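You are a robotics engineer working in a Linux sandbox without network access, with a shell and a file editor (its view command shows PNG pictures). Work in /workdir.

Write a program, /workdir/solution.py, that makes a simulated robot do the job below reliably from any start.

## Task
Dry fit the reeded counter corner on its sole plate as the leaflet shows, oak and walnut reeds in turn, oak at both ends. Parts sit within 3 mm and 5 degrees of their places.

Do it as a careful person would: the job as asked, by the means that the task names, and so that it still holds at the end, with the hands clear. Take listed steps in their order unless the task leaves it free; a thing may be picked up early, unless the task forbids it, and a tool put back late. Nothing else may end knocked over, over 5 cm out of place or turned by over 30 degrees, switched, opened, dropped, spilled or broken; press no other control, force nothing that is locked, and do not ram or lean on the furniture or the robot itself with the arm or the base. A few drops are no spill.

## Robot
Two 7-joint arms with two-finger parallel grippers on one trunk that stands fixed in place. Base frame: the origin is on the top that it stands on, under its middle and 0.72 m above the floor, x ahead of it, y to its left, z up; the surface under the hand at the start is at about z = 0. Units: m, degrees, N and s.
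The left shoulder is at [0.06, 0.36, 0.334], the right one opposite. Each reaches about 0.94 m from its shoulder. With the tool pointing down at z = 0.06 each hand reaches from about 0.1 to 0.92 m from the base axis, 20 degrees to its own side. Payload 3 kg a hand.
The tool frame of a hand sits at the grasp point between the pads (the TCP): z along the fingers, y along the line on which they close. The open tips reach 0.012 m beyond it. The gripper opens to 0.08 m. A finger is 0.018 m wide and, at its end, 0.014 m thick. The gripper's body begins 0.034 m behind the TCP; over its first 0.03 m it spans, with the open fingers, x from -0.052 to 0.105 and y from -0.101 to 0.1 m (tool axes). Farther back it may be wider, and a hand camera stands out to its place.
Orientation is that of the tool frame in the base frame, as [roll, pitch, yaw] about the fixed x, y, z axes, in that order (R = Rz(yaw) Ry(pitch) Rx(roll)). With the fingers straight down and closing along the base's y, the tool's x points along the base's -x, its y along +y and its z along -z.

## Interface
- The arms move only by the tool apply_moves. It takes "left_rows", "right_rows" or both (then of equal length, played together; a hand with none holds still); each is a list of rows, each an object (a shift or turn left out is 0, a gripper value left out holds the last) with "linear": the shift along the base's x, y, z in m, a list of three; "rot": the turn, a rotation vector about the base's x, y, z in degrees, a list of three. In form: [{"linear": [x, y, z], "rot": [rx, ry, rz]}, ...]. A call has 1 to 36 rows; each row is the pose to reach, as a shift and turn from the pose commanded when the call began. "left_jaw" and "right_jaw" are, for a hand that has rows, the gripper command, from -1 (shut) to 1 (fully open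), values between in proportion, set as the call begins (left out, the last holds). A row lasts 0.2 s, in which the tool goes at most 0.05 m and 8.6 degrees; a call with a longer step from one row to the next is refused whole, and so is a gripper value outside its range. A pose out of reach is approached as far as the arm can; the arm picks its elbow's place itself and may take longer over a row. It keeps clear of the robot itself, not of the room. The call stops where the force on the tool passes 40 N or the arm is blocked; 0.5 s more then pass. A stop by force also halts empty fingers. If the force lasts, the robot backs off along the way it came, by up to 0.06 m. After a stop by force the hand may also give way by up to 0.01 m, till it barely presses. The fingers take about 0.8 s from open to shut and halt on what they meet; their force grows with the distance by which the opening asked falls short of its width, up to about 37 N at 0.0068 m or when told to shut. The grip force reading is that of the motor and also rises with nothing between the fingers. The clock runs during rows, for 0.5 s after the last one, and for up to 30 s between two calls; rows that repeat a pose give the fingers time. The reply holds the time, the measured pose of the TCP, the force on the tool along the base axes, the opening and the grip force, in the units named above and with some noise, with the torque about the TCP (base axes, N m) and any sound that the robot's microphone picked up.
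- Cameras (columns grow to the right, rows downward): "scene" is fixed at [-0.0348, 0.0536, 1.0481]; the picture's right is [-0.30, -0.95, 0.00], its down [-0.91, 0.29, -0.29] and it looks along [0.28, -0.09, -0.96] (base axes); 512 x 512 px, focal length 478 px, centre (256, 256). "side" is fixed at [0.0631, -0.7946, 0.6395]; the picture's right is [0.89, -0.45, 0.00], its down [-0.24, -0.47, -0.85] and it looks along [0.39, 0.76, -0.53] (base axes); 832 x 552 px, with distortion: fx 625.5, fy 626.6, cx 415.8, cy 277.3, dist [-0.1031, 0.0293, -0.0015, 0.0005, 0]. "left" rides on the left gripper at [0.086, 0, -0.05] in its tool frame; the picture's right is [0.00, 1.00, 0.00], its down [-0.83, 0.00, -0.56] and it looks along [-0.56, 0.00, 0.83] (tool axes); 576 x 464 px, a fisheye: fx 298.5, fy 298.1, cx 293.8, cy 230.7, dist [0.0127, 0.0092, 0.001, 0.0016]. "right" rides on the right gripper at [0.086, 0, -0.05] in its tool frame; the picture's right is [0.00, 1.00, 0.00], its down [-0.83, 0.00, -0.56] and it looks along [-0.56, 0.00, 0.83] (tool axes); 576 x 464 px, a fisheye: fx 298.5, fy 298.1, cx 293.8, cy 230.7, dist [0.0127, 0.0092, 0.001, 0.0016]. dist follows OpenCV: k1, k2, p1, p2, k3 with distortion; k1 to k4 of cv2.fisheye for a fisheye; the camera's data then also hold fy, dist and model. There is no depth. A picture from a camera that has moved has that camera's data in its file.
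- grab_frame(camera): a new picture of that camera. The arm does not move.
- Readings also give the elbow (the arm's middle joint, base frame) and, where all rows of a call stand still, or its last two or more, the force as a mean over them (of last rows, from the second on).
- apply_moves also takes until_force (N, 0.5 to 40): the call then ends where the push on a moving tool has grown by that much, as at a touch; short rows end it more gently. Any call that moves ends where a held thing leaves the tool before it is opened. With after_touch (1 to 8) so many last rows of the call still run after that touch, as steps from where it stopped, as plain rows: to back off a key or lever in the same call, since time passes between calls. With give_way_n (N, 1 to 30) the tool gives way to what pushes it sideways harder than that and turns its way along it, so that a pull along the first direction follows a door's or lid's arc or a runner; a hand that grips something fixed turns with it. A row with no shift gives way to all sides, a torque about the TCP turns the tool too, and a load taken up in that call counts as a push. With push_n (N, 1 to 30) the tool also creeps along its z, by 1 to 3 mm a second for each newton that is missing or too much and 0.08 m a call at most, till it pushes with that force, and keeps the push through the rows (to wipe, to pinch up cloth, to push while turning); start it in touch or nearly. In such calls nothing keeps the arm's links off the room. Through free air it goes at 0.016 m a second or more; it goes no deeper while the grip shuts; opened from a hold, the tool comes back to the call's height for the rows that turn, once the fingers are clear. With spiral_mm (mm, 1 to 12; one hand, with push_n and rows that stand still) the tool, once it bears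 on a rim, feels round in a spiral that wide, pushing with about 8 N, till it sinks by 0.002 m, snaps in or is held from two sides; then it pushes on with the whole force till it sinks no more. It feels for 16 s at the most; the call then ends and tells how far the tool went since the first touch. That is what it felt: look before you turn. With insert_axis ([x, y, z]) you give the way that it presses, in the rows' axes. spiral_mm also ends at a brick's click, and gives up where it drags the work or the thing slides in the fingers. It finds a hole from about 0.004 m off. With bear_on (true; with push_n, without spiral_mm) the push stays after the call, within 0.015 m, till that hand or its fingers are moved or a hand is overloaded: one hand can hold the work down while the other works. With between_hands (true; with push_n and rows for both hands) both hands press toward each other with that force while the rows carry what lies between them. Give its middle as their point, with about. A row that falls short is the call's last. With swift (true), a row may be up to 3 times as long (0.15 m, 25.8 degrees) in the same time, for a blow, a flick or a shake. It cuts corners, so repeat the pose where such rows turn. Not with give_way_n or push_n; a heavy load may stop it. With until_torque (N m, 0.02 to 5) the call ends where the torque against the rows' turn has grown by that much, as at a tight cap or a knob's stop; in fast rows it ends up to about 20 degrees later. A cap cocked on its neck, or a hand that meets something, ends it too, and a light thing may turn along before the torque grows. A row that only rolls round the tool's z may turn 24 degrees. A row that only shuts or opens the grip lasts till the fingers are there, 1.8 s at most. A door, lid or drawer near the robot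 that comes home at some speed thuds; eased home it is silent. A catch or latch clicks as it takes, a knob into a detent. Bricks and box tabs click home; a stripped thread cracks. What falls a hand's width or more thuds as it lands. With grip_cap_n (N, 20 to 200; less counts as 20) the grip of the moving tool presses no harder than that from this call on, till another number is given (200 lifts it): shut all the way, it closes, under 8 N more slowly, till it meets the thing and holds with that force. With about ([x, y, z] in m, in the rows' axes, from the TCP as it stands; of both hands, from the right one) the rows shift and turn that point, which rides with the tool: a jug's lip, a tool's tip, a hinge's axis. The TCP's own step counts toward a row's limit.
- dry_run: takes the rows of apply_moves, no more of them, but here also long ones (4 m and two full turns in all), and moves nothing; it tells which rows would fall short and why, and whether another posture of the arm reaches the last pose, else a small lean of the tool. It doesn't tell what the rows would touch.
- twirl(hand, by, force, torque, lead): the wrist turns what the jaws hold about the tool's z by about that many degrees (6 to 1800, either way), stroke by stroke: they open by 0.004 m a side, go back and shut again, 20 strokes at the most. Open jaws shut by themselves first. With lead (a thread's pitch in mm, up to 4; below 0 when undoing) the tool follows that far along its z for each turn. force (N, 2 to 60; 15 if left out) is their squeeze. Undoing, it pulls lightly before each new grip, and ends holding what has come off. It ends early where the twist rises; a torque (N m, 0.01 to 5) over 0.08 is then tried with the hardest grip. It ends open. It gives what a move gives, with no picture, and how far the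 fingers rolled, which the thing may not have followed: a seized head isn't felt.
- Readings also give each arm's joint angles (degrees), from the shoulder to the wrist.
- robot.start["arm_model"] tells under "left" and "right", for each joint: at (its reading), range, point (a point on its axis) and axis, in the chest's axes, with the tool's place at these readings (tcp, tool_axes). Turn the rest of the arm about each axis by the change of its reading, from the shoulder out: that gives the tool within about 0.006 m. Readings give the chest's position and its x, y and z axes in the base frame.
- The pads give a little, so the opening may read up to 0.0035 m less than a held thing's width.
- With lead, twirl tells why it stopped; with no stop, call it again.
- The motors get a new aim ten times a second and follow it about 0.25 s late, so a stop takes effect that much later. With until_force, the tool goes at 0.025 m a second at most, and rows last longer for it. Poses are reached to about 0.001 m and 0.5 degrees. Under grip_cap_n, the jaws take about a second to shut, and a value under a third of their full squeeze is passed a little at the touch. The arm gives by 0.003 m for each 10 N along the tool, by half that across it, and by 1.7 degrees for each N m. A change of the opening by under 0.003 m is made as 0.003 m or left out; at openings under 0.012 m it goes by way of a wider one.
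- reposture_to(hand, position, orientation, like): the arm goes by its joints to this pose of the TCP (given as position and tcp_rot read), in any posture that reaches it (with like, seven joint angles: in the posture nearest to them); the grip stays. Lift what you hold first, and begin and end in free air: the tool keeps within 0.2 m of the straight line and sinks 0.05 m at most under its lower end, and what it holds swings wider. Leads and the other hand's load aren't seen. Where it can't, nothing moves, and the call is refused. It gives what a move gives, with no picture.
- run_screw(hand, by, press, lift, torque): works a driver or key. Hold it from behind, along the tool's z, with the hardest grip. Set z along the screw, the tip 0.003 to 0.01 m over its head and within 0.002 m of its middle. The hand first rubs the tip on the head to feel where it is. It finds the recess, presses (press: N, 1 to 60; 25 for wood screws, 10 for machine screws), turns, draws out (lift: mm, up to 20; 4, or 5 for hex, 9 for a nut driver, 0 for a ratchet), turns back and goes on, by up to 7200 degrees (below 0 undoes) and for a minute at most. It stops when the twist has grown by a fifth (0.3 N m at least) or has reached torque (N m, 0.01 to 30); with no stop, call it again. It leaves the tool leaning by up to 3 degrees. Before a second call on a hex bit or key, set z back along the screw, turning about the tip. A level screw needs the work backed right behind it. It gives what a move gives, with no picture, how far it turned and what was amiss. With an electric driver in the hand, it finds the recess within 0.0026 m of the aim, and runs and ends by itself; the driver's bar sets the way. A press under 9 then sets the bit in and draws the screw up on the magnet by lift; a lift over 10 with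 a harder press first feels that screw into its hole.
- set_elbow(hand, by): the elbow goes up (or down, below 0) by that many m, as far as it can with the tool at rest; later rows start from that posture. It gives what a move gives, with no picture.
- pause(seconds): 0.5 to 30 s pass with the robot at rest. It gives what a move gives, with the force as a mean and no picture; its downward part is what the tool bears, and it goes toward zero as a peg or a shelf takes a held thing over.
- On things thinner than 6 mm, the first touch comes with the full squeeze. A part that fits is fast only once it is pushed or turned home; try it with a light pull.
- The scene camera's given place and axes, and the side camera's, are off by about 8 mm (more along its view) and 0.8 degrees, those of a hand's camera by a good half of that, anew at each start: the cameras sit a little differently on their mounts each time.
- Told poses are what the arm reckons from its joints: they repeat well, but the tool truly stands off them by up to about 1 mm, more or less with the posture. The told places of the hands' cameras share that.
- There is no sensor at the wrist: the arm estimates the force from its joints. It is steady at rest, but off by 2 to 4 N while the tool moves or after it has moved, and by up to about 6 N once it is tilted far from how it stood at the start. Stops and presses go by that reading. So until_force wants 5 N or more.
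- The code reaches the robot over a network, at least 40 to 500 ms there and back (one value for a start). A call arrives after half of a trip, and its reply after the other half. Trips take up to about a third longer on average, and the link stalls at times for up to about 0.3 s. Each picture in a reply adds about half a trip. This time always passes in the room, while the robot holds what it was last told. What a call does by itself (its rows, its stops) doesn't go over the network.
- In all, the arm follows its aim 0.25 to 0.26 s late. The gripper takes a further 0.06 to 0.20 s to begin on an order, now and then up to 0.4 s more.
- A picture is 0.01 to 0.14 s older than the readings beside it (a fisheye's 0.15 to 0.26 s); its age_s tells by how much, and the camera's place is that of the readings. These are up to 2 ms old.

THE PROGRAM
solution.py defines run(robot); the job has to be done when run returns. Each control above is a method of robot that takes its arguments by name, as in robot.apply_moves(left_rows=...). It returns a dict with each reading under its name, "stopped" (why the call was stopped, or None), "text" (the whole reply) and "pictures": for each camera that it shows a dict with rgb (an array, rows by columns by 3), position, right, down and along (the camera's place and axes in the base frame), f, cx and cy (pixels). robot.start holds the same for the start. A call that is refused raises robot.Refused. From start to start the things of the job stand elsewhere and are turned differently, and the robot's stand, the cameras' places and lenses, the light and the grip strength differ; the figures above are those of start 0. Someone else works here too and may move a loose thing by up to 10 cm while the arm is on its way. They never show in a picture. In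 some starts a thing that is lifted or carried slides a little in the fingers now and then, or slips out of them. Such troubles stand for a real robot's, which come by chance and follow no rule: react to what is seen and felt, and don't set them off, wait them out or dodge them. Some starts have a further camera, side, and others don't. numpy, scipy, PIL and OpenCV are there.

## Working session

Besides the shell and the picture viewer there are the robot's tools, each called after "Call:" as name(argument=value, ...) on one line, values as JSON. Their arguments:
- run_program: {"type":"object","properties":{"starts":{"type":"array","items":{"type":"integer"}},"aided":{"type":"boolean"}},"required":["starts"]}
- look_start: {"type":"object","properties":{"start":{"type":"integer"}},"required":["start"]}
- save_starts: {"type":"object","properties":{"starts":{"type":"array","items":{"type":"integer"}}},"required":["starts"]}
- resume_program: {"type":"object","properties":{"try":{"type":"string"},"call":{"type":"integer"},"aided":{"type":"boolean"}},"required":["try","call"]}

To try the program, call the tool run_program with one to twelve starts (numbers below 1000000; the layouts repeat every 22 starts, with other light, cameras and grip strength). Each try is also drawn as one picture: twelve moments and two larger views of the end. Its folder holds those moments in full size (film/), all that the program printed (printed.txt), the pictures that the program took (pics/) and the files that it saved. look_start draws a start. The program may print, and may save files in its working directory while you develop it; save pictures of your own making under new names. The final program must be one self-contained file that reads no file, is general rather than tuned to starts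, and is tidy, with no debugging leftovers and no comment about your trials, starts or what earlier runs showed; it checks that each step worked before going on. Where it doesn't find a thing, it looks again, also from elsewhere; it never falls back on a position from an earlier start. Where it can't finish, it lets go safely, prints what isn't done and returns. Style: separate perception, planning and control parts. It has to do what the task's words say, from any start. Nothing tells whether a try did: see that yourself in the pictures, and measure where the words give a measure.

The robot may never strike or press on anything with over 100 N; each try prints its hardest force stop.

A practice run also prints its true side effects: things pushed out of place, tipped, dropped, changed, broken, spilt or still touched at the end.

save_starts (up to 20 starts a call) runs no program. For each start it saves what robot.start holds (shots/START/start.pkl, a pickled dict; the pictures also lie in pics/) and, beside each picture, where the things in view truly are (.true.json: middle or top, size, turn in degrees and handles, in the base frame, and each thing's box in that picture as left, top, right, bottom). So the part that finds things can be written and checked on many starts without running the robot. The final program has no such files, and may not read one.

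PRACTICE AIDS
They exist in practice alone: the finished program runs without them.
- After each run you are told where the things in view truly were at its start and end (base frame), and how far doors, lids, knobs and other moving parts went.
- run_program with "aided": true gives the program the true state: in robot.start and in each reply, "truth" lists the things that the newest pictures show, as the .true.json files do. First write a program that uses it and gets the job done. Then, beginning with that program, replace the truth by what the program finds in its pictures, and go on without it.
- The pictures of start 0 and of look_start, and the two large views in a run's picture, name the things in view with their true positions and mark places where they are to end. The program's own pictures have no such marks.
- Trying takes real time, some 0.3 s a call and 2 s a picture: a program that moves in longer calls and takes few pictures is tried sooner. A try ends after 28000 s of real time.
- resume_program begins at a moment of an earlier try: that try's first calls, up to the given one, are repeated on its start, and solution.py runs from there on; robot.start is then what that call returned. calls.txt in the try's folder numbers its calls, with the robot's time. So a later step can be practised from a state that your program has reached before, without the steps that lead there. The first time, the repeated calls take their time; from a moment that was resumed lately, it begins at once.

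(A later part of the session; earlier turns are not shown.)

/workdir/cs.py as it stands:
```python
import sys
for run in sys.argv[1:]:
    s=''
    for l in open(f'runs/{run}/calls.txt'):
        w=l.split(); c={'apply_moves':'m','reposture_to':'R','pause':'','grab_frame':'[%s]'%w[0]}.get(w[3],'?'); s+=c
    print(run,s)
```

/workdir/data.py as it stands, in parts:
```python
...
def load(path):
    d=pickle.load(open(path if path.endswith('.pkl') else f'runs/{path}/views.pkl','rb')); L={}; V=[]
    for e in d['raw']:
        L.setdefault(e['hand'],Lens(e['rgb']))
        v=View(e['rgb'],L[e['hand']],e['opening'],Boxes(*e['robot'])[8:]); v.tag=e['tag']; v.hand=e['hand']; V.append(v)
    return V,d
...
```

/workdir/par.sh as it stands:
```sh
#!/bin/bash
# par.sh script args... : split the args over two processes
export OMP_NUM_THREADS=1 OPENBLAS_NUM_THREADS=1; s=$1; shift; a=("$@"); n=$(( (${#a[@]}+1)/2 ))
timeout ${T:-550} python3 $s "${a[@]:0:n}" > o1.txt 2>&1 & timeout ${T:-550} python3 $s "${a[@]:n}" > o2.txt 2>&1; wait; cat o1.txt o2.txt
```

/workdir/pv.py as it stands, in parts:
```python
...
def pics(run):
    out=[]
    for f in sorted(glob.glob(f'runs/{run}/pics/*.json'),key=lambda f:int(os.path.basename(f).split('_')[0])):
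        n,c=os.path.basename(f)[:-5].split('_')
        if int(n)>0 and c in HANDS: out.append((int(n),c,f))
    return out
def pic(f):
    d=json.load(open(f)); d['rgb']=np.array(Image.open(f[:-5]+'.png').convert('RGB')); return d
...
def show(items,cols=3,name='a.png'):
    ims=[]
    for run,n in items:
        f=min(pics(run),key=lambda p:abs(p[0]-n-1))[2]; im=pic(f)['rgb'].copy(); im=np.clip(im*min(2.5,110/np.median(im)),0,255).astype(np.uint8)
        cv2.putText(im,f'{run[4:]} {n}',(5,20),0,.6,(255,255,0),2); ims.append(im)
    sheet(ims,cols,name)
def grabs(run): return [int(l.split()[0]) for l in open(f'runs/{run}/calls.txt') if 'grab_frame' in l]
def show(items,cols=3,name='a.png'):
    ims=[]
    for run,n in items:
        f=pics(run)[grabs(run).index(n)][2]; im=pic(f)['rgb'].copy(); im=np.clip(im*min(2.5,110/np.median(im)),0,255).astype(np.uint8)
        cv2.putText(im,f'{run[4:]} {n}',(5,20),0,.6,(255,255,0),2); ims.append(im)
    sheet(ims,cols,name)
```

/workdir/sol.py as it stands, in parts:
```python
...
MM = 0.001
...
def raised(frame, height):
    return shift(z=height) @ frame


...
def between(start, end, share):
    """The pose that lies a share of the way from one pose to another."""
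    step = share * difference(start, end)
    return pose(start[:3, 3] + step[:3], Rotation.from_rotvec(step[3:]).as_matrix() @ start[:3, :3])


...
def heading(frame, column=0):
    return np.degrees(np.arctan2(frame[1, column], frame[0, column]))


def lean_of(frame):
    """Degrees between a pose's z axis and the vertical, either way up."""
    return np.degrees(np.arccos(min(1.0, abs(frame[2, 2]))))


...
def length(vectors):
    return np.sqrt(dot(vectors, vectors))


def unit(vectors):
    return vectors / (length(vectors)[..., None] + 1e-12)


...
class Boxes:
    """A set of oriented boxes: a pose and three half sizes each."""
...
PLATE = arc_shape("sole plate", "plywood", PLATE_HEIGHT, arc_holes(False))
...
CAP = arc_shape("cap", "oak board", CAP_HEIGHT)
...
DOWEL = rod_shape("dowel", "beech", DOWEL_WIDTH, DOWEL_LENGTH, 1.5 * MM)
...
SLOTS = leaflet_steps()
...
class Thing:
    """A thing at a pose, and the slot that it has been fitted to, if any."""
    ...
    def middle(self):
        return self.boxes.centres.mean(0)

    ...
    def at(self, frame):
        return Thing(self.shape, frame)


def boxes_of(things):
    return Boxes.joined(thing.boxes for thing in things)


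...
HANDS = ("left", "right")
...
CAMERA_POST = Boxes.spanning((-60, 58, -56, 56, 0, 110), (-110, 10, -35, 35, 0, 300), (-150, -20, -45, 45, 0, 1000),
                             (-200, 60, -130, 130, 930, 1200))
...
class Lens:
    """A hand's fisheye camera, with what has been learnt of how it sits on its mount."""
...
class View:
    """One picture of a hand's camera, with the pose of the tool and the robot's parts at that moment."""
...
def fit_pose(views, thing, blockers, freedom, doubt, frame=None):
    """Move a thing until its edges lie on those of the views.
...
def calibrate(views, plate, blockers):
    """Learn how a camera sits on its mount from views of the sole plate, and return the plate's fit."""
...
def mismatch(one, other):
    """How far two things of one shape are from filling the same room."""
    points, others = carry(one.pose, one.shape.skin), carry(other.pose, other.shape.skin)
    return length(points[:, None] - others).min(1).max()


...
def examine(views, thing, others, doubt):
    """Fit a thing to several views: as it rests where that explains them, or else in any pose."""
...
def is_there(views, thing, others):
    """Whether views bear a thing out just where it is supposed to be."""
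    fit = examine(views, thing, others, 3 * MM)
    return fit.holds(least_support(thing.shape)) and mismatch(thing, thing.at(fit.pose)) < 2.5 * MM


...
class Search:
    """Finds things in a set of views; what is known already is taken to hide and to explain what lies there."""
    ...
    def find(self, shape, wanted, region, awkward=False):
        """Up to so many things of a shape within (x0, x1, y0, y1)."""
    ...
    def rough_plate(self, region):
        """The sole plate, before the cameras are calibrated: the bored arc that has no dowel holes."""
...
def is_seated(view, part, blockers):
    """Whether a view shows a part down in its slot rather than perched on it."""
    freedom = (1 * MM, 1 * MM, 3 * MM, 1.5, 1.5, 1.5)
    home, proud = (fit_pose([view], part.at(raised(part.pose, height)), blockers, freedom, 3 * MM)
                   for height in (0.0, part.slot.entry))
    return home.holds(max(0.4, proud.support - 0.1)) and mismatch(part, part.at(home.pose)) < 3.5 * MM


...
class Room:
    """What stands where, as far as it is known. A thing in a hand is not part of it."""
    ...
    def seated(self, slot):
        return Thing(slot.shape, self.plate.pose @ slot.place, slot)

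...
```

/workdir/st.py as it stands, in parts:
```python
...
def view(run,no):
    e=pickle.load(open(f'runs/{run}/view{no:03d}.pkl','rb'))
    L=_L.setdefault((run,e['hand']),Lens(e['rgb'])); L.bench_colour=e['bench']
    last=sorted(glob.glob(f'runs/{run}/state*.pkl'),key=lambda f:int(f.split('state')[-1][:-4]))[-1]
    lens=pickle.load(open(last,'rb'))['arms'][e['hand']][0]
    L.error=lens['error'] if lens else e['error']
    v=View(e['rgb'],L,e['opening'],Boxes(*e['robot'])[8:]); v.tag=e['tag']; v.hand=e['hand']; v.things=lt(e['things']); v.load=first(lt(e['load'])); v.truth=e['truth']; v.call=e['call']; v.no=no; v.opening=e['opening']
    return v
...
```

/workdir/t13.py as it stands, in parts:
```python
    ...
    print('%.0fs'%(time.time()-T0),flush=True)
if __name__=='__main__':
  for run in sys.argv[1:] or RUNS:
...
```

View /workdir/runs/032_start83/film.png

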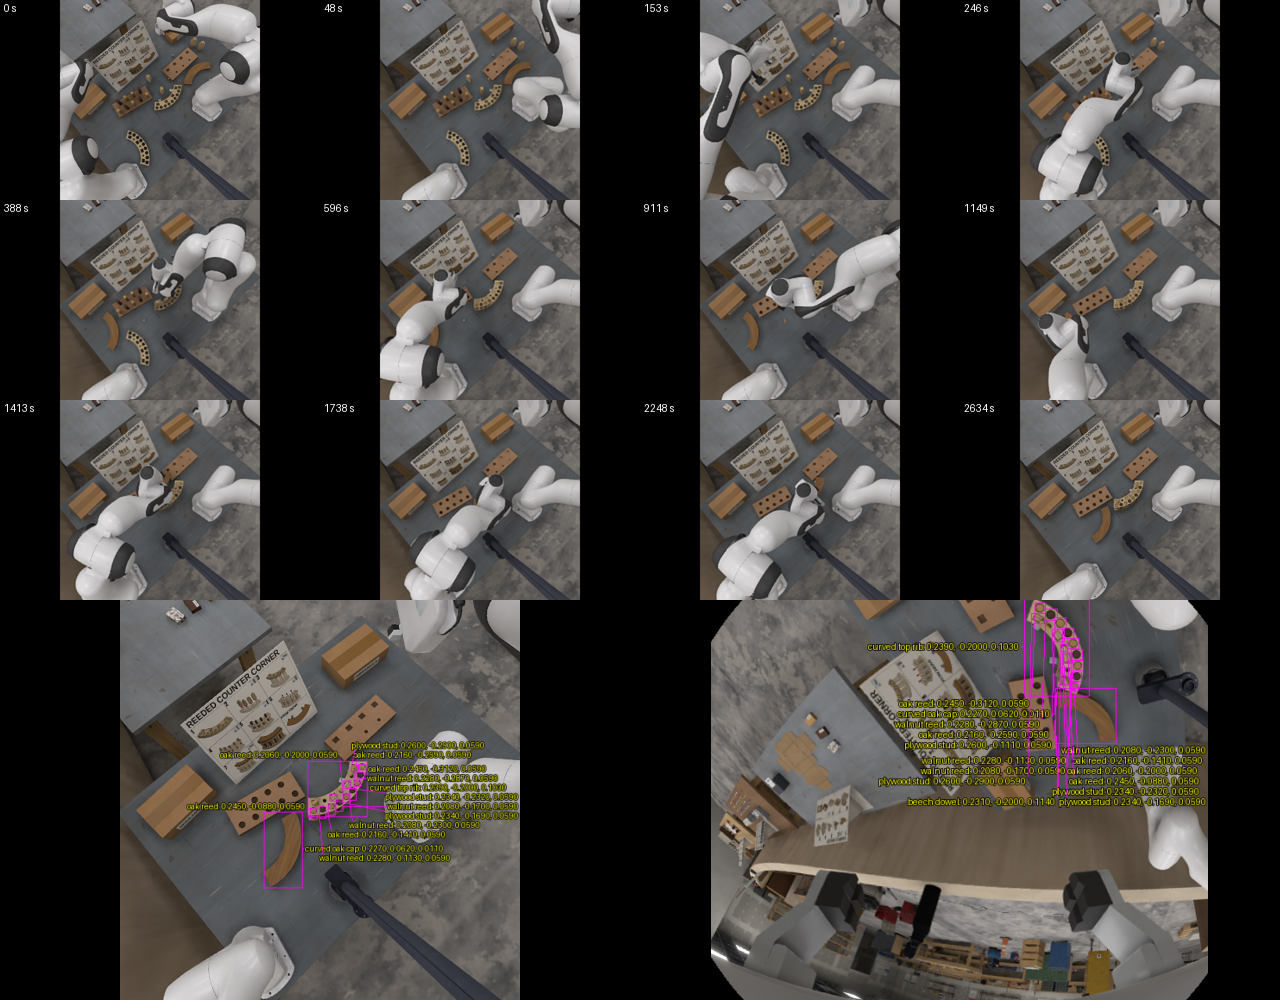

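```bash
cd /workdir; python3 -c "
from pv import *
show([('032_start83',n) for n in (528,531,540,552,597,644,661,730,747)])"; sed -n 538,553p runs/032_start83/calls.txt | tr '\n' ';'; echo; sed -n 659,680p runs/032_start83/calls.txt | tr '\n' ';'
```

```text
538 937.7 s apply_moves;539 938.8 s pause;540 938.9 s grab_frame;541 939.9 s apply_moves;542 941.3 s apply_moves;543 943.4 s apply_moves;544 944.7 s apply_moves;545 946.7 s apply_moves;546 948.0 s apply_moves;547 950.0 s apply_moves;548 951.0 s apply_moves;549 954.0 s apply_moves;550 955.9 s apply_moves;551 957.0 s pause;552 957.0 s grab_frame;553 981.5 s reposture_to;
659 1169.8 s apply_moves;660 1170.9 s pause;661 1170.9 s grab_frame;662 1173.4 s apply_moves;663 1175.0 s apply_moves;664 1176.9 s apply_moves;665 1178.4 s apply_moves;666 1180.0 s apply_moves;667 1181.0 s apply_moves;668 1182.9 s apply_moves;669 1184.0 s pause;670 1184.0 s grab_frame;671 1186.5 s apply_moves;672 1188.1 s apply_moves;673 1190.2 s apply_moves;674 1191.6 s apply_moves;675 1193.1 s apply_moves;676 1194.1 s apply_moves;677 1196.0 s apply_moves;678 1197.1 s pause;679 1197.1 s grab_frame;680 1199.7 s apply_moves;
```

View /workdir/v/a.png

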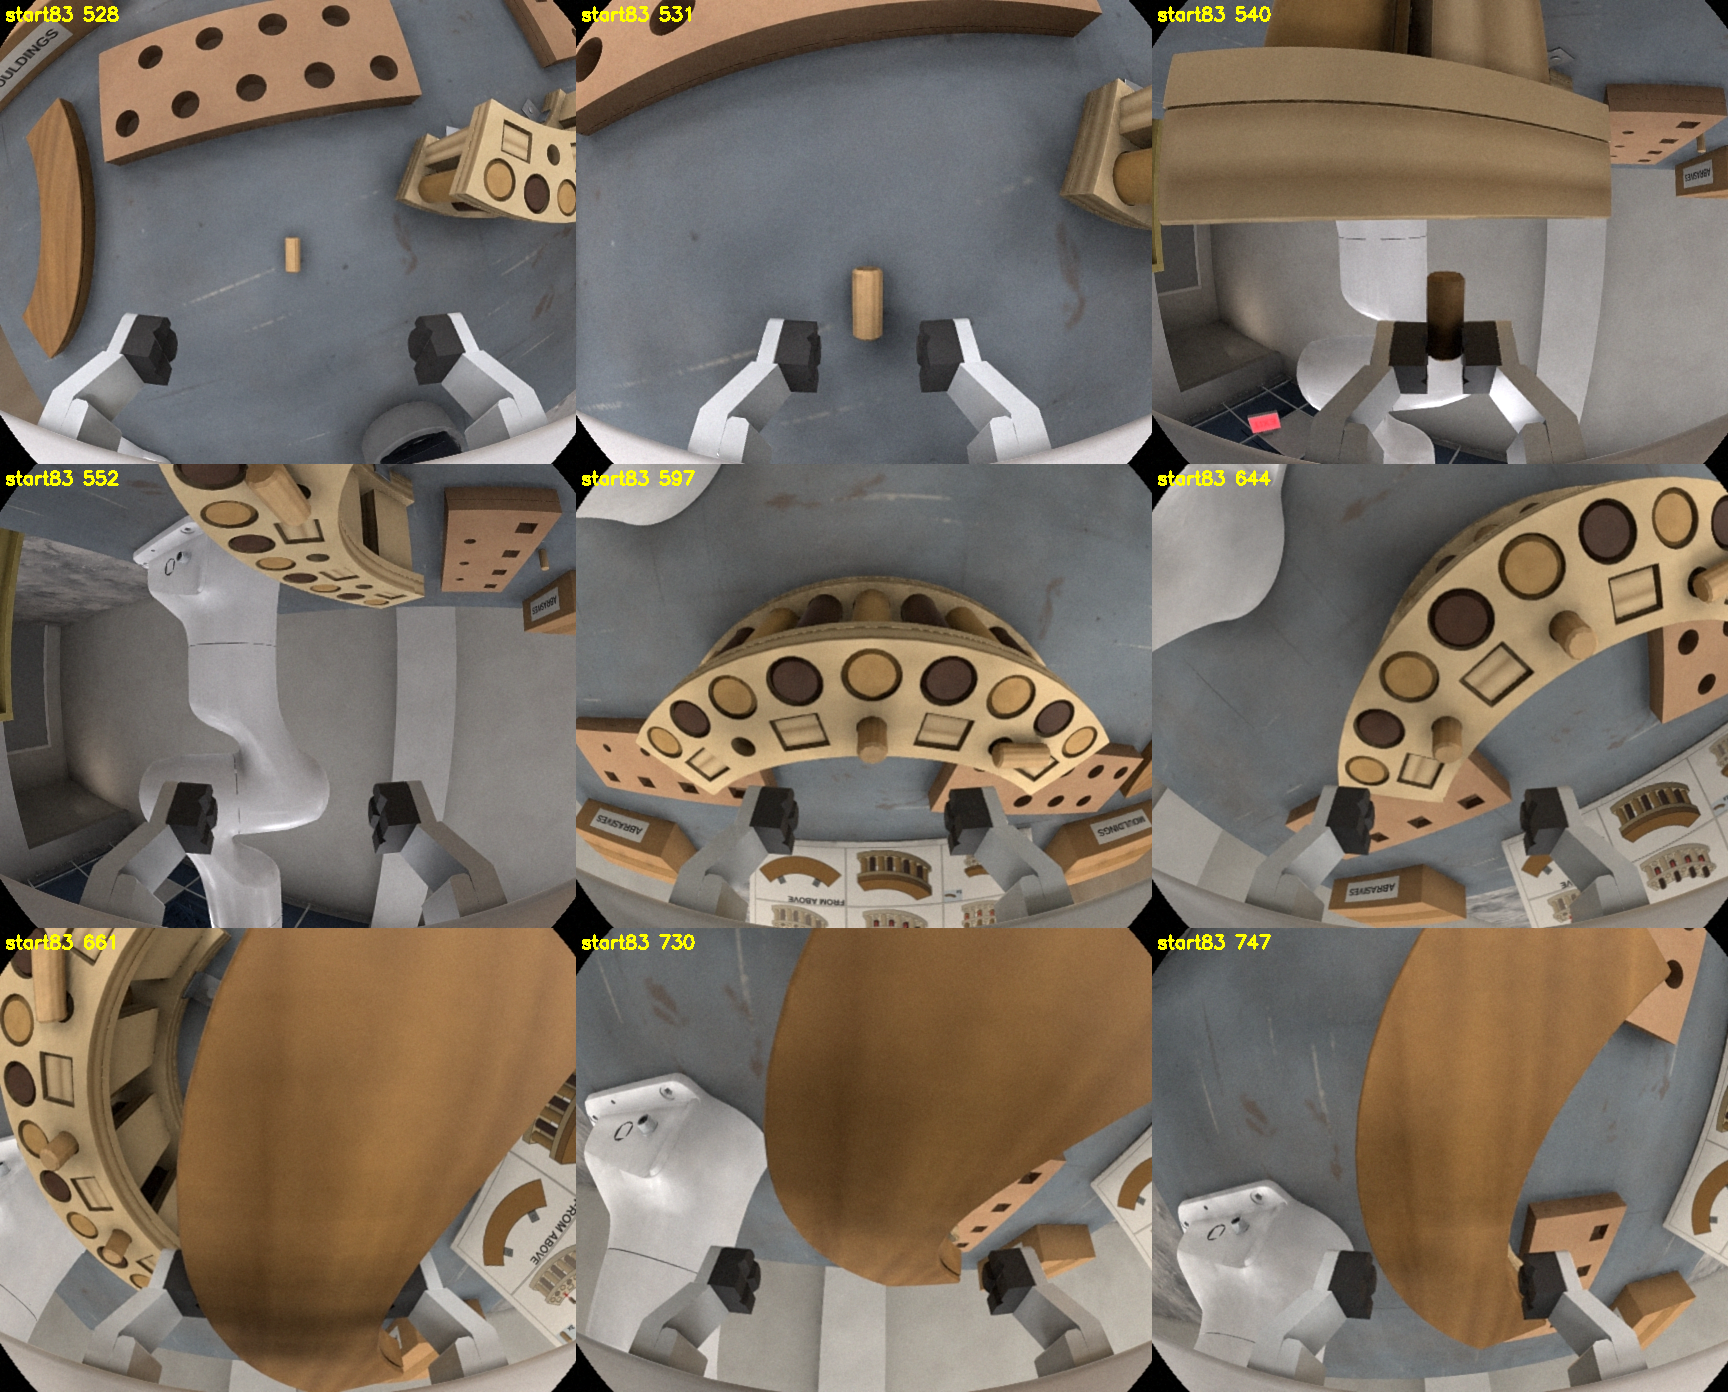

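```bash
cd /workdir; cat src/30_search.py; cat src/35_room.py
```

```text
# =============================================================================
# Perception: finding things
# =============================================================================

class Evidence:
    """For each cell of a block of space, how well the views agree that a material not yet accounted for fills it."""

    def __init__(self, depths, known, material, low, high, step):
        self.low, self.step, self.known = low, step, known
        self.maps = [(view, depth, *self._ballot(view, depth, material)) for view, depth in depths.items()]
        self.values = np.zeros(np.ceil((high - low) / step).astype(int) + 2, np.float32)
        self.strides = np.array(self.values.strides) // self.values.itemsize
        coarse = np.zeros(self.values.shape, bool)
        coarse[::2, ::2, ::2] = True
        self._fill(coarse)
        self._fill(maximum_filter(self.values > 0.2, 3) & ~coarse)

    @staticmethod
    def _ballot(view, depth, material):
        """Each pixel's vote and its weight, which is low where another thing may be the cause of what it shows."""
        colours = view.image[::2, ::2]
        like = view.likeness(material, colours)
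        tall = np.max([view.likeness(other, colours) for other in ("oak", "walnut", "plywood")], 0)
        return like, like * np.where(np.isfinite(depth), 0.4, 1.0) + (1 - like) * (1 - 0.7 * tall)

    def _fill(self, chosen):
        cells = np.argwhere(chosen)
        cells = cells[cells[:, 2] * self.step + self.low[2] > 0]
        for some in np.array_split(cells, 1 + len(cells) // 20000):
            points = some * self.step + self.low
            values = self._poll(points)
            likely = np.flatnonzero(values > 0.1)
            near = self.known[self.known.distances(points[likely[::16]]).min(0, initial=1.0) < 0.04]
            values[likely] *= near.distances(points[likely]).min(1, initial=1.0) > 3 * MM
            self.values[tuple(some.T)] = values

    def _poll(self, points):
        votes, voters = np.zeros(len(points)), np.full(len(points), 0.4)
        for view, depth, likes, weights in self.maps:
            index = np.flatnonzero(voters - 4 * votes < 2.0)
            pixels = view.project(points[index])
            inside = view.lens.covers(pixels)
            index, (column, row) = index[inside], np.rint(pixels[inside] / 2).astype(int).T
            away = length(points[index] - view.eye)
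            weight = weights[row, column] * np.minimum(1.0, (0.45 / away) ** 2) * (depth[row, column] > away - 4 * MM)
            votes[index] += weight * likes[row, column]
            voters[index] += weight
        return votes / voters

    def seeds(self, height, border, stride):
        """The cells at a height, and not within a border, where the material may well be."""
        level, rim = round((height - self.low[2]) / self.step), int(border / self.step) + 1
        cells = rim + stride * np.argwhere(self.values[rim:-rim:stride, rim:-rim:stride, level] > 0.3)
        return np.c_[cells, np.full(len(cells), level)]

    def about(self, cells, offsets):
        """The mean evidence at the offsets from each of the cells."""
        index = (cells @ self.strides)[:, None] + np.rint(offsets / self.step).astype(int) @ self.strides
        return self.values.take(index, mode="clip").mean(1)


def plain_attitudes(shape):
    """The ways in which a thing may rest on the bench at the origin."""
    width, thickness, height = shape.size
    if shape not in BARS:
        limit = 180 if shape in ARCS else 40 if shape is LEAFLET else 90
        return [turn("z", a) for a in range(-limit, limit, 4)]
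    headings, rolls = ((0,), (0,)) if shape.round else (range(0, 180, 15), (0, 90))
    return ([shift(z=height / 2 + RACK_FLOOR * (shape in REEDS)) @ turn("z", a) for a in headings]
            + [shift(z=(width if roll else thickness) / 2) @ turn("z", a) @ turn("x", 90) @ turn("z", roll)
               for roll in rolls for a in range(0, 180, 10)])


def awkward_attitudes(shape):
    """The ways in which a thing may lie on others or lean against them."""
    _, thickness, height = shape.size
    if shape in ARCS:
        return [shift(z=z * MM) @ turn("z", a) @ shift(STUD_RADIUS) @ turn("y", pitch) @ turn("x", roll)
                @ shift(-STUD_RADIUS)
                for z, tilts in ((12, ((6, 0), (-6, 0), (0, 15), (0, -15))), (26, ((0, 0), (12, 0), (-12, 0))),
                                 (55, ((24, 0), (-24, 0))), (110, ((0, 0),)))
                for roll, pitch in tilts for a in range(0, 360, 6)]
    return [shift(z=z) @ turn("z", a) @ turn("x", 90 - slope) @ turn("z", roll)
            for z in np.arange(thickness / 2 + 7 * MM, 0.135, 7 * MM) for slope in (0, 15, 30, 45, 60, 75, 90)
            for roll in ((0,) if shape.round else (0, 90)) for a in range(0, 360 if 0 < slope < 90 else 180, 12)
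            if z > 0.45 * height * np.sin(np.radians(slope))]


def guesses(depths, known, shape, attitudes, region):
    """Poses, the likeliest first, at which a shape covers its material and is not surrounded by it."""
    heights = np.array([carry(attitude, np.r_[shape.skin, shape.halo])[:, 2] for attitude in attitudes])
    border = length(shape.halo - shape.skin[0]).max()
    low, high = np.array(region[0::2]), np.array(region[1::2])
    evidence = Evidence(depths, known, shape.material, np.r_[low - border, heights.min()],
                        np.r_[high + border, heights.max()], 3 * MM if shape in BARS + ARCS else 8 * MM)
    outward = unit(shape.halo - shape.skin[length(shape.halo[:, None] - shape.skin).argmin(1)])
    seeds, frames, scores = {}, [], []
    for attitude in attitudes:
        skin, halo = carry(attitude, shape.skin), carry(attitude, shape.halo[outward @ attitude[2, :3] > -0.5])
        level = round(skin[0, 2], 3)
        if level not in seeds:
            seeds[level] = evidence.seeds(level, border, 1 if shape in BARS else 2)
        cover = evidence.about(seeds[level], skin - skin[0])
        cells, cover = seeds[level][cover > 0.3], cover[cover > 0.3]
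        score = cover - 0.6 * evidence.about(cells, halo - skin[0])
        for k in np.argsort(-score)[:max(10, 6000 // len(attitudes))]:
            frames.append(pose((cells[k] * evidence.step + evidence.low - skin[0]) * (1, 1, 0)) @ attitude)
            scores.append(score[k])
    return [frames[k] for k in np.argsort(scores)[::-1] if scores[k] > 0.15]


def mismatch(one, other):
    """How far two things of one shape are from filling the same room."""
    points, others = carry(one.pose, one.shape.skin), carry(other.pose, other.shape.skin)
    return length(points[:, None] - others).min(1).max()


def telling_views(views, thing, blockers, count=6):
    """The views that show a thing best: near and little hidden."""
    skin = carry(thing.pose, thing.shape.skin)
    worth = np.array([view.sees(skin, blockers).mean() ** 2 / length(thing.middle - view.eye) for view in views])
    return [views[k] for k in np.argsort(-worth)[:count] if worth[k] > 0.15 * worth.max()]


def colour_match(views, material, points, blockers):
    """How much those of the points that the views show look like a material."""
    likes = [view.likeness(material, view.colours(points[view.sees(points, blockers)])) for view in views]
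    return sum(like.sum() for like in likes) / max(1, sum(len(like) for like in likes))


def set_down(thing, others):
    """A thing that all but rests flat on the bench or on a rack's floor is made to do so."""
    axes = thing.pose[:3, :3].T
    if thing.shape.round and thing.lying:
        start, end = axes[2], unit(axes[2] * (1, 1, 0))
    else:
        start = axes[np.abs(axes[:, 2]).argmax()]
        end = UP * np.sign(start[2])
    flat = thing.at(tipped(thing.pose, thing.middle, start, end))
    foot = flat.boxes.lowest().min()
    below = thing.middle[None] * (1, 1, 0) + 2 * MM * UP
    bearers = [other.shape for other in others if other.boxes.distances(below).min() == 0]
    floor = RACK_FLOOR if bearers else 0.0
    if start @ end < np.cos(np.radians(3.5)) or abs(foot - floor) > 7 * MM or set(bearers) - {RACK}:
        return thing
    return flat.at(raised(flat.pose, floor - foot))


def examine(views, thing, others, doubt):
    """Fit a thing to several views: as it rests where that explains them, or else in any pose."""
    blockers, thing = boxes_of(others), set_down(thing, others)
    views = telling_views(views, thing, blockers)
    fit = fit_pose(views, thing, blockers, resting(doubt, 12), doubt)
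    if thing.shape in LOOSE and len(views) > 1 and 0.3 < fit.support < 0.93:
        free = fit_pose(views, thing.at(fit.pose), blockers, (6 * MM,) * 3 + (10,) * 3, doubt)
        free = fit_pose(views, thing.at(free.pose), blockers, (3 * MM,) * 3 + (5,) * 3, doubt / 2)
        if free.support > fit.support + 0.05 and thing.at(free.pose).boxes.lowest().min() > -4 * MM:
            fit = replace(free, pose=set_down(thing.at(free.pose), others).pose)
    colour = colour_match(views, thing.shape.material, carry(fit.pose, thing.shape.skin), blockers)
    return Fit(fit.pose, fit.support * ramp(colour, 0.15, 0.6), fit.count)


def least_support(shape):
    """The share of its edges that must be borne out for a thing to count as seen."""
    return 0.6 if shape in BARS else 0.25 if shape is LEAFLET else 0.45


def is_gone(views, thing, others):
    """Whether views that would show a thing well don't bear it out."""
    skin, blockers = carry(thing.pose, thing.shape.skin), boxes_of(others)
    views = [view for view in views
             if view.sees(skin, blockers).mean() > 0.7 and length(thing.middle - view.eye) < 0.55]
    return len(views) > 1 and not examine(views, thing, others, 4 * MM).holds(0.45)


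def belies(view, thing, others):
    """Whether a view misses edges that it should show of a thing."""
    fit = fit_pose([view], thing, boxes_of(others), resting(2 * MM, 3), 3 * MM)
    return fit.count > 15 and fit.support < 0.3


def is_there(views, thing, others):
    """Whether views bear a thing out just where it is supposed to be."""
    fit = examine(views, thing, others, 3 * MM)
    return fit.holds(least_support(thing.shape)) and mismatch(thing, thing.at(fit.pose)) < 2.5 * MM


def as_it_stands(views, part, others):
    """A part that is in its slot, or else a loose reed that stands proud because its foot has missed its hole."""
    proud = part.at(raised(part.pose, REED_DEPTH))
    blockers = boxes_of(others) + part.boxes.grown(3 * MM)
    if part.shape in REEDS and fit_pose(views, proud, blockers, (1.5 * MM,) * 3 + (1,) * 3, 3 * MM).holds(0.75):
        return proud
    return part


def overlaps(thing, others):
    """Whether a thing takes room that one of the others has; holes aside."""
    solid = [other for other in others if not (thing.shape in BARS and lean_of(thing.pose) < 30
                                               and other.shape in ARCS + (RACK,))
             and not (thing.shape in ARCS and other.slot)]
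    return thing.boxes.gap(boxes_of(solid)) < -6 * MM


def floats(thing, others):
    """Whether a dowel, which a bit of another part can pass for, has nothing under it."""
    under = boxes_of(others).distances(thing.middle[None] + lattice([0], [0], [-10 * MM, -18 * MM])).min(initial=1.0)
    return thing.shape is DOWEL and thing.middle[2] > 20 * MM and under > 2 * MM


def unbored(view, frame):
    """From 0 to 1, how free of dowel holes an arc at a pose is: they are much darker than its face."""
    spots = np.array([on_arc(DOWEL_RADIUS, a, PLATE_HEIGHT)[:3, 3] for a in DOWEL_ANGLES])
    holes, face = (view.colours(carry(frame, points))[:, 1] for points in (spots, PLATE.skin))
    return ramp(holes / (np.median(face) + 1), 0.65, 0.85).mean()


class Search:
    """Finds things in a set of views; what is known already is taken to hide and to explain what lies there."""

    def __init__(self, views, known):
        self.views, self.known = views, list(known)
        self.depths = {view: view.depths(view.robot + boxes_of(known)) for view in views}

    def _accept(self, thing):
        self.known.append(thing)
        for view, depth in self.depths.items():
            np.minimum(depth, view.depths(thing.boxes), out=depth)

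    def _candidates(self, shape, attitudes, region, count):
        """Things of a shape that might be there, a few for each place and no two of them alike."""
        chosen, middles, apart = [], np.zeros((0, 3)), 7 * MM if shape in BARS + ARCS else 16 * MM
        for frame in guesses(self.depths, boxes_of(self.known), shape, attitudes, region):
            thing, middle = Thing(shape, frame), carry(frame, shape.skin.mean(0))
            near = np.flatnonzero(length(middles - middle) < max(shape.size[0], 20 * MM))
            if len(near) < 3 and all(mismatch(thing, chosen[k]) > apart for k in near):
                chosen, middles = chosen + [thing], np.r_[middles, [middle]]
                yield thing
            if len(chosen) == count:
                return

    def _round(self, shape, attitudes, region, wanted, support):
        rated = []
        for thing in self._candidates(shape, attitudes, region, 3 * wanted + 30):
            sure = [other for rating, other in rated if rating > 0.8]
            if len(sure) == wanted:
                break
            if not overlaps(thing, self.known + sure):
                fit = examine(self.views, thing, self.known, 7 * MM if shape in BARS else 12 * MM)
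                if fit.holds(support):
                    rated.append((fit.support, thing.at(fit.pose)))
        found = []
        for _, thing in sorted(rated, key=lambda pair: -pair[0]):
            if len(found) < wanted and not overlaps(thing, self.known) and not floats(thing, self.known):
                self._accept(thing)
                found.append(thing)
        return found

    def find(self, shape, wanted, region, awkward=False):
        """Up to so many things of a shape within (x0, x1, y0, y1)."""
        attitudes = awkward_attitudes(shape) if awkward else plain_attitudes(shape)
        found = []
        while len(found) < wanted:
            more = self._round(shape, attitudes, region, wanted - len(found), least_support(shape))
            if not more:
                break
            found += more
        return found

    def rough_plate(self, region):
        """The sole plate, before the cameras are calibrated: the bored arc that has no dowel holes."""
        best, best_rating = None, 0.7
        for thing in self._candidates(PLATE, plain_attitudes(PLATE), region, 9):
            views = telling_views(self.views, thing, Boxes(), 3)
            fits = [fit_pose([view], thing, Boxes(), (0.02, 0.02, 0.006, 1, 1, 5), 12 * MM) for view in views]
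            rating = sum(fit.support * unbored(view, fit.pose) for view, fit in zip(views, fits)) / 3
            if rating > best_rating:
                best, best_rating = thing.at(fit_pose(views, thing, Boxes(), resting(0.02, 5), 12 * MM).pose), rating
        return best


# =============================================================================
# Perception: parts in the hand and in their slots
# =============================================================================

def fit_load(view, load):
    """Where a load sits in the tool's frame. Between the pads it can slide, and pivot about the closing line.

    The held cap shows neither holes nor ends, so it is taken to have kept its place along its arc. A dowel shows
    only its two ends and lies along the whole of the pads, so it is taken to slide down at the most.
    """
    sideways = (0,) if load.shape in (CAP, DOWEL) else (0, 5, -5)
    pivots = (0,) if load.shape is DOWEL else (0, 5, -5, 10, -10, 16, -16, 24, -24)
    freedom = (3 * MM if any(sideways) else 0.1 * MM, 0.5 * MM, 3 * MM, 0.7, 5 if any(pivots) else 0.1, 0.7)
    frame = view.tool @ turn("y", np.degrees(np.arctan2(-view.tool[2, 0], -view.tool[2, 2])))

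    def from_guess(pivot, across, down):
        moved = frame @ shift(across * MM, 0, down * MM) @ turn("y", pivot) @ inverse(frame)
        return fit_pose([view], load.at(moved @ view.tool @ load.pose), Boxes(), freedom, 4 * MM, frame)

    best = from_guess(0, 0, 0)
    if not best.holds(0.8):
        guesses = itertools.product(pivots, sideways, (0, 6, 12))
        best = max([best] + [from_guess(*guess) for guess in guesses],
                   key=lambda fit: (fit.support + 0.1 * (fit is best)) * (fit.count > 8))
    return Fit(inverse(view.tool) @ best.pose, best.support, best.count)


def guide_offset(view, guide, blockers):
    """The small motion from where a fixed arc is taken to be to where a view shows it, or None."""
    fit = fit_pose([view], guide, blockers, (2 * MM, 2 * MM, 1.5 * MM, 0.15, 0.15, 0.7), 3 * MM)
    return fit.pose @ inverse(guide.pose) if fit.holds(0.6) and fit.count > 60 else None


def is_seated(view, part, blockers):
    """Whether a view shows a part down in its slot rather than perched on it."""
    freedom = (1 * MM, 1 * MM, 3 * MM, 1.5, 1.5, 1.5)
    home, proud = (fit_pose([view], part.at(raised(part.pose, height)), blockers, freedom, 3 * MM)
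                   for height in (0.0, part.slot.entry))
    return home.holds(max(0.4, proud.support - 0.1)) and mismatch(part, part.at(home.pose)) < 3.5 * MM


# =============================================================================
# Planning: the room
# =============================================================================

UNSEEN = Boxes.spanning((-150, 1000, -900, 900, 0, 130), (450, 1000, -900, 900, 0, 310))
# From the middle of the bench: the low partition that runs aslant on its left, and how far the arms may stray.
SIDES = (Boxes.spanning((-600, 1500, 0, 400, 0, 315)).placed(shift(y=0.915) @ turn("z", -14.6))
         + Boxes.spanning((-500, 1500, 950, 1100, 0, 1500), (-500, 1500, -1100, -900, 0, 1500)))
# Until the sole plate is found, the partition is taken to be as near as it can be.
FARTHEST_RIGHT = -0.2
BERTHS = {LEAFLET: 6 * MM, CARTON: 3 * MM}


class Room:
    """What stands where, as far as it is known. A thing in a hand is not part of it."""

    def __init__(self, things=(), surveyed=False):
        self.things = list(things)
        self.surveyed = surveyed

    def of(self, shape):
        return [thing for thing in self.things if thing.shape is shape]

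    @property
    def plate(self):
        return self.of(PLATE)[0]

    def loose(self):
        return [thing for thing in self.things if thing.shape in LOOSE and not thing.slot]

    def others(self, *things):
        return [thing for thing in self.things if thing not in things]

    def without(self, *things):
        return Room(self.others(*things), self.surveyed)

    def lacking(self, shape):
        return STOCK[shape] - len(self.of(shape))

    def missing(self):
        """How many of the parts are nowhere known to be."""
        return sum(self.lacking(shape) for shape in LOOSE)

    def bench(self, border=0.0):
        """The bench top as (x0, x1, y0, y1); the sole plate is fixed half way along it."""
        middle = self.plate.middle[1]
        return (-0.1 + border, 0.75 - border, middle - 0.62 + border, middle + 0.62 - border)

    def open_slots(self):
        filled = [thing.slot for thing in self.things]
        return [slot for slot in SLOTS if slot not in filled]

    def next_slots(self):
        """The open slots of the leaflet's present step."""
        slots = self.open_slots()
        return [slot for slot in slots if slot.shape is slots[0].shape]

    def seated(self, slot):
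        return Thing(slot.shape, self.plate.pose @ slot.place, slot)

    def admit(self, thing):
        """Add a thing that has been found; if it sits in an open slot, it counts as fitted."""
        seats = [self.seated(slot) for slot in self.open_slots() if slot.shape is thing.shape]
        self.things.append(first(seat for seat in seats if mismatch(thing, seat) < 2.5 * MM) or thing)

    def when_due(self, shape):
        """The room as it will be when the last part of a shape is to be fetched."""
        slots = self.open_slots()
        before = slots[:max(k for k, slot in enumerate(slots) if slot.shape is shape)]
        used = [thing for thing in self.loose() if thing.shape in {slot.shape for slot in before} - {shape}]
        return Room(self.others(*used) + [self.seated(slot) for slot in before], self.surveyed)

    def obstacles(self):
        """Boxes about everything, with more room about what is known less well."""
        sets = [CAMERA_POST, TRUNK] + [thing.boxes.grown(BERTHS.get(thing.shape, 0.0)) for thing in self.things]
        if self.of(PLATE):
            sets += [BRACKETS.placed(self.plate.pose), SIDES.placed(shift(y=self.plate.middle[1]))]
        else:
            sets.append(SIDES[:1].placed(shift(y=FARTHEST_RIGHT)))
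        if not self.surveyed:
            sets.append(UNSEEN[:1])
        if not self.of(LEAFLET):
            sets.append(UNSEEN[1:].placed(shift(x=0.04 * self.surveyed)))
        return Boxes.joined(sets)
```

```bash
cd /workdir; export OMP_NUM_THREADS=1; cat > t51.py <<'E'
from pv import *
def calibrated(run):
    f=f'v/cal_{run}.pkl'; P=pics(run); G=grabs(run); L={}
    def V(n,opening=0.08):
        _,c,fn=P[G.index(n)]; p=pic(fn); L.setdefault(c,Lens(p)); v=View(p,L[c],opening,CAMERA_POST); v.hand=c; v.no=n; return v
    views=[V(n) for n in G[:18]]
    if os.path.exists(f): plate,err=pickle.load(open(f,'rb'))
    else:
        plate=Search(views[:12],[]).rough_plate((0.05,0.7,-0.6,0.6))
        fits=[calibrate([v for v in views if v.hand==h],plate,Boxes()) for h in HANDS]
        print([round(x.support,2) for x in fits]); plate=between(fits[0].pose,fits[1].pose,.5); err={h:L[h].error for h in HANDS}
        pickle.dump((plate,err),open(f,'wb'))
    for h in HANDS: L[h].error=err[h]
    return V,Thing(PLATE,plate)
if __name__=='__main__':
    V,plate=calibrated('032_start83'); room=Room([plate],True)
    room.things+= [room.seated(s) for s in SLOTS if s.shape not in (DOWEL,CAP)]
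    D=[room.seated(s) for s in SLOTS if s.shape is DOWEL]; B=boxes_of(room.things)
    for n in (552,597,644):
        v=V(n,0.052)
        for d in D:
            fr=(1*MM,1*MM,3*MM,1.5,1.5,1.5)
            h,p=(fit_pose([v],d.at(raised(d.pose,z)),B,fr,3*MM) for z in (0,d.slot.entry))
            ray=unit(d.middle-v.eye)
            print(n,d.middle.round(3),is_seated(v,d,B),'%.2f/%d %.2f'%(h.support,h.count,p.support),'mis %.1f'%(mismatch(d,d.at(h.pose))/MM),'slope %.0f'%np.degrees(np.arccos(-ray[2])),'dist %.2f'%length(d.middle-v.eye))
    G=grabs('032_start83'); print([n for n in G if n>1100])
E
python3 t51.py; python3 cs.py 032_start83 | cut -c1700-
```

```text
[np.float64(0.99), np.float64(0.99)]
552 [ 0.245 -0.138  0.114] True 0.43/44 0.29 mis 0.5 slope 57 dist 0.11
552 [ 0.232 -0.199  0.114] False 0.39/31 0.20 mis 1.7 slope 68 dist 0.17
552 [ 0.245 -0.261  0.114] False 0.39/22 0.06 mis 3.3 slope 74 dist 0.22
597 [ 0.245 -0.138  0.114] False 0.35/38 0.37 mis 1.3 slope 50 dist 0.15
597 [ 0.232 -0.199  0.114] True 0.97/37 0.52 mis 1.4 slope 41 dist 0.13
597 [ 0.245 -0.261  0.114] False 0.21/38 0.29 mis 1.4 slope 50 dist 0.15
644 [ 0.245 -0.138  0.114] False 0.55/25 0.66 mis 0.6 slope 46 dist 0.14
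644 [ 0.232 -0.199  0.114] True 0.85/36 0.53 mis 1.8 slope 30 dist 0.11
644 [ 0.245 -0.261  0.114] True 0.86/38 0.51 mis 1.1 slope 41 dist 0.13
[1105, 1115, 1118, 1121, 1124, 1128, 1131, 1137, 1144, 1147, 1150, 1156, 1162, 1171, 1180, 1192, 1201, 1210, 1215, 1224, 1233, 1244, 1247, 1250, 1253, 1256, 1259, 1265, 1272, 1279, 1282, 1288, 1293, 1302, 1311, 1321, 1330, 1347, 1353, 1376, 1385, 1399, 1402, 1405, 1408, 1412, 1415, 1421, 1426, 1437, 1448, 1460, 1471, 1482, 1499, 1502, 1505, 1508, 1512, 1515, 1521, 1526, 1535, 1544, 1554, 1563, 1572, 1581, 1586, 1589, 1592, 1595, 1598]
mmmm[1144]R[1147]m[1150]mmmm[1156]Rmmm[1162]mmmmmmm[1171]mmmmmmm[1180]mmmmmmRmmm[1192]mmmmmmm[1201]mmmmmmm[1210]Rmm[1215]mmmmmmm[1224]mmmmmmm[1233]mmmmmmRRR[1244]R[1247]R[1250]R[1253]R[1256]m[1259]mmmm[1265]Rmmmm[1272]RRRRm[1279]m[1282]mmmm[1288]Rmm[1293]mmmmmmm[1302]mmmmmmm[1311]mmmmmRmm[1321]mmmmmmm[1330]mmmmmmmmmmmmmmm[1347]mRmm[1353]mmmmmmmmmmmmmmmmmmmmm[1376]mmmmmmm[1385]mmmmmmmmmmmR[1399]R[1402]R[1405]R[1408]Rm[1412]m[1415]mmmm[1421]Rmm[1426]mmmmmmmmm[1437]mmmmmmmmm[1448]mmmmmmmRmm[1460]mmmmmmmmm[1471]mmmmmmmmm[1482]mmmmmmmmmmmmmmR[1499]R[1502]R[1505]R[1508]Rm[1512]m[1515]mmmm[1521]Rmm[1526]mmmmmmm[1535]mmmmmmm[1544]mmmmmRmm[1554]mmmmmmm[1563]mmmmmmm[1572]mmmmmRm[1581]mmm[1586]R[1589]R[1592]R[1595]R[1598]R
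```

```bash
cd /workdir; grep -n "seated" hook_dev.py; grep -h "seated" runs/0{17,24,25,29,31}_*/log.txt | head -5; grep -h -A1 "MISHAP the dowel does not seem" runs/*/log.txt | cut -c1-150 | head -20
```

```text
58:_wrap(globals(), 'is_seated', lambda f, dt, v, p, b: _log('  seat v%d' % v.no, f))
[480 2262s] MISHAP the dowel does not seem to sit right [0.28 0.05 0.11]
[493 2330s] RECOUNT 34s lacking {'dowel': 1}
--
[711 3534s] MISHAP the dowel does not seem to sit right [0.28 0.05 0.11]
[723 3578s] RECOUNT 11s lacking {'dowel': 1}
--
[126 1253s] MISHAP the dowel does not seem to sit right [ 0.3  -0.39  0.01]
[140 1300s] RECOUNT 5s lacking {}
```

```bash
cd /workdir; export OMP_NUM_THREADS=1; cat > t52.py <<'E'
from st import *
import re
for run in sys.argv[1:]:
    out=[]
    for m in re.finditer(r'seat v(\d+) (\w+)',open(f'runs/{run}/log.txt').read()):
        try: v=view(run,int(m[1]))
        except Exception as e: continue
        parts=[t for t in v.things if t.slot]
        if not parts: continue
        p=parts[-1]; B=boxes_of([t for t in v.things if t is not p]); fr=(1*MM,1*MM,3*MM,1.5,1.5,1.5)
        h,q=(fit_pose([v],p.at(raised(p.pose,z)),B,fr,3*MM) for z in (0,p.slot.entry))
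        if h.support<0.75 or m[2]!='True': out.append('%s v%s %s %.2f/%d|%.2f lean%d'%(p.shape.name[:3],m[1],m[2][0],h.support,h.count,q.support,lean_of(v.tool)))
    print(run,'; '.join(out),flush=True)
E
T=400 ./par.sh t52.py $(ls -d runs/02[45]_* runs/031_* runs/029_* | cut -d/ -f2); grep -l "MISHAP the dowel does not seem" runs/*/log.txt
```

```text
024_start24 stu v26 T 0.60/111|0.41 lean0
024_start25 stu v26 T 0.68/115|0.39 lean0
024_start26 stu v28 T 0.55/116|0.33 lean1; stu v32 T 0.68/118|0.42 lean1; stu v36 T 0.75/111|0.38 lean0
024_start28 stu v30 T 0.56/110|0.41 lean0
024_start31 stu v21 T 0.61/116|0.38 lean1; stu v29 T 0.66/123|0.29 lean0
024_start32 stu v25 T 0.64/114|0.46 lean0
024_start33 stu v30 T 0.54/58|0.38 lean74; stu v34 T 0.45/112|0.36 lean0; stu v38 T 0.70/109|0.45 lean0; dow v83 F 0.70/52|0.48 lean23; dow v115 F 0.39/22|0.53 lean34
024_start34 stu v34 T 0.47/76|0.25 lean60
024_start36 stu v21 T 0.61/114|0.41 lean0
024_start40 
024_start41 stu v37 T 0.61/56|0.39 lean89
024_start43 stu v26 T 0.66/116|0.36 lean0
025_start44 stu v29 T 0.69/117|0.42 lean0
025_start45 stu v21 T 0.60/110|0.42 lean0; stu v25 T 0.72/121|0.27 lean0
025_start46 stu v26 T 0.61/111|0.38 lean0; dow v78 T 0.69/38|0.60 lean0
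025_start48 stu v21 T 0.62/115|0.40 lean0
025_start53 stu v35 T 0.58/113|0.36 lean0; stu v39 T 0.69/121|0.26 lean0
025_start54 stu v25 T 0.62/115|0.39 lean0
025_start55 stu v30 T 0.40/72|0.42 lean74; stu v34 T 0.57/115|0.32 lean1
025_start56 stu v39 T 0.48/76|0.41 lean62; stu v43 T 0.73/113|0.45 lean0
025_start58 stu v21 T 0.66/112|0.44 lean1
025_start62 stu v43 T 0.75/70|0.09 lean59; stu v47 T 0.49/109|0.35 lean0
025_start63 stu v29 T 0.53/63|0.43 lean75
025_start65 stu v30 T 0.62/111|0.44 lean0; stu v34 T 0.73/116|0.48 lean0
029_start54 
031_start67 stu v21 T 0.64/116|0.40 lean0
031_start68 stu v26 T 0.64/113|0.38 lean0
031_start71 stu v55 T 0.62/68|0.45 lean74
031_start72 stu v30 T 0.69/116|0.40 lean0
runs/024_start33/log.txt
runs/024_start41/log.txt
```

```bash
cd /workdir; export OMP_NUM_THREADS=1; grep -n -B8 -A8 "MISHAP the dowel does not seem" runs/024_start33/log.txt | cut -c1-170 | head -60; cat > t53.py <<'E'
from t51 import *
V,plate=calibrated('032_start83'); room=Room([plate],True)
room.things+= [room.seated(s) for s in SLOTS if s.shape not in (DOWEL,CAP)]
D=[room.seated(s) for s in SLOTS if s.shape is DOWEL]
views=[V(n,0.0) for n in (1589,1592,1595,1598)]
for d in D:
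    f=examine(views,d,room.things,3*MM); print(d.middle.round(3),is_there(views,d,room.things),round(f.support,2),f.count,round(mismatch(d,d.at(f.pose))/MM,1))
room.things+=D[1:]
t0=time.time()
for aw in (False,True):
    for t in Search(views,room.things).find(DOWEL,1,(0.0,0.5,-0.45,0.05),aw): print(aw,t.middle.round(3),lean_of(t.pose),heading(t.pose,2))
print(time.time()-t0)
show([('032_start83',n) for n in (1589,1592,1595,1598)],2)
E
python3 t53.py
```

```text
147-[460 2195s]    move left F [0.1 1.2 1.6] w 32.2 z 22.3 stop: None 
148-[466 2219s]   load v81 [ 0.86 -0.08 -0.82 -0.02 28.63  0.  ] sup 0.91 n 35
149-[466 2219s]   guide [ 0.05  1.08  0.25 -0.01  0.19  0.19]
150-[471 2240s]   load v82 [-5.78 -0.14  1.75  0.07 -5.25 -0.04] sup 0.85 n 31
151-[471 2240s]   guide [0.27 0.97 0.14 0.01 0.2  0.21]
152-[474 2249s]    move left F [0.6 1.6 8.8] w 10.9 z 129.6 stop: None 
153-[475 2251s]    move left F [ 1.1  2.8 13. ] w 10.9 z 129.1 stop: None 
154-[479 2260s]   seat v83 False
155:[480 2262s] MISHAP the dowel does not seem to sit right [0.28 0.05 0.11]
156-[493 2330s] RECOUNT 34s lacking {'dowel': 1}
157-[533 2558s] RECOUNT 117s lacking {}
158-[533 2676s] PLAN 118s right dowel [ 476.26 -403.76   14.  ] -> slot15 cost 0.0/0.0/0.3 lean 0 open 32
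159-[536 2699s]    _spot dowel v100 [ 0.36  0.02 -0.    0.    0.    0.  ] sup 1.00 n 28
160-[539 2704s]    _spot dowel v101 [-0.25 -0.06 -0.    0.    0.    0.  ] sup 0.98 n 92
161-[541 2707s]    move right F [-0.3 -0.7  1.2] w 31.9 z 21.7 stop: None 
162-[547 2730s]   load v102 [ 6.02  0.25 -3.63 -0.15 11.81  0.01] sup 0.64 n 40
163-[547 2730s]   guide [ 0.4  -0.13 -0.1  -0.09  0.19 -0.04]
--
229-[693 3463s]    move right F [-1.2 -3.4  7.5] w 11.2 z 134.1 stop: None 
230-[697 3477s]   load v113 [ -5.08   0.21  -0.51  -0.23 -28.79   0.05] sup 0.66 n 22
231-[697 3477s]   guide [ 0.91  0.26 -0.17 -0.01 -0.02 -0.02]
232-[702 3505s]   load v114 [-1.89 -0.23  7.4   0.09  0.53  0.21] sup 0.70 n 26
233-[702 3505s]   guide [ 0.82  0.06 -0.07  0.03  0.05 -0.  ]
234-[705 3522s]    move right F [-0.1 -2.3 -0.3] w 11.2 z 140.5 stop: None 
235-[706 3524s]    move right F [-0.7  0.2  0.3] w 11.2 z 134.0 stop: None 
236-[710 3532s]   seat v115 False
237:[711 3534s] MISHAP the dowel does not seem to sit right [0.28 0.05 0.11]
238-[723 3578s] RECOUNT 11s lacking {'dowel': 1}
239-[765 3714s] RECOUNT 23s lacking {'dowel': 2}
240-[765 3714s] PLAN 0s None
241-[810 3868s] RECOUNT 36s lacking {'dowel': 2}
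242-[811 3896s] END open 3 rss 304
[ 0.245 -0.138  0.114] False 0.26 65.96500655598224 0.7
[ 0.232 -0.199  0.114] True 0.86 65.1602159254836 0.9
[ 0.245 -0.261  0.114] False 0.18 66.37335798135356 0.4
14.056471347808838
```

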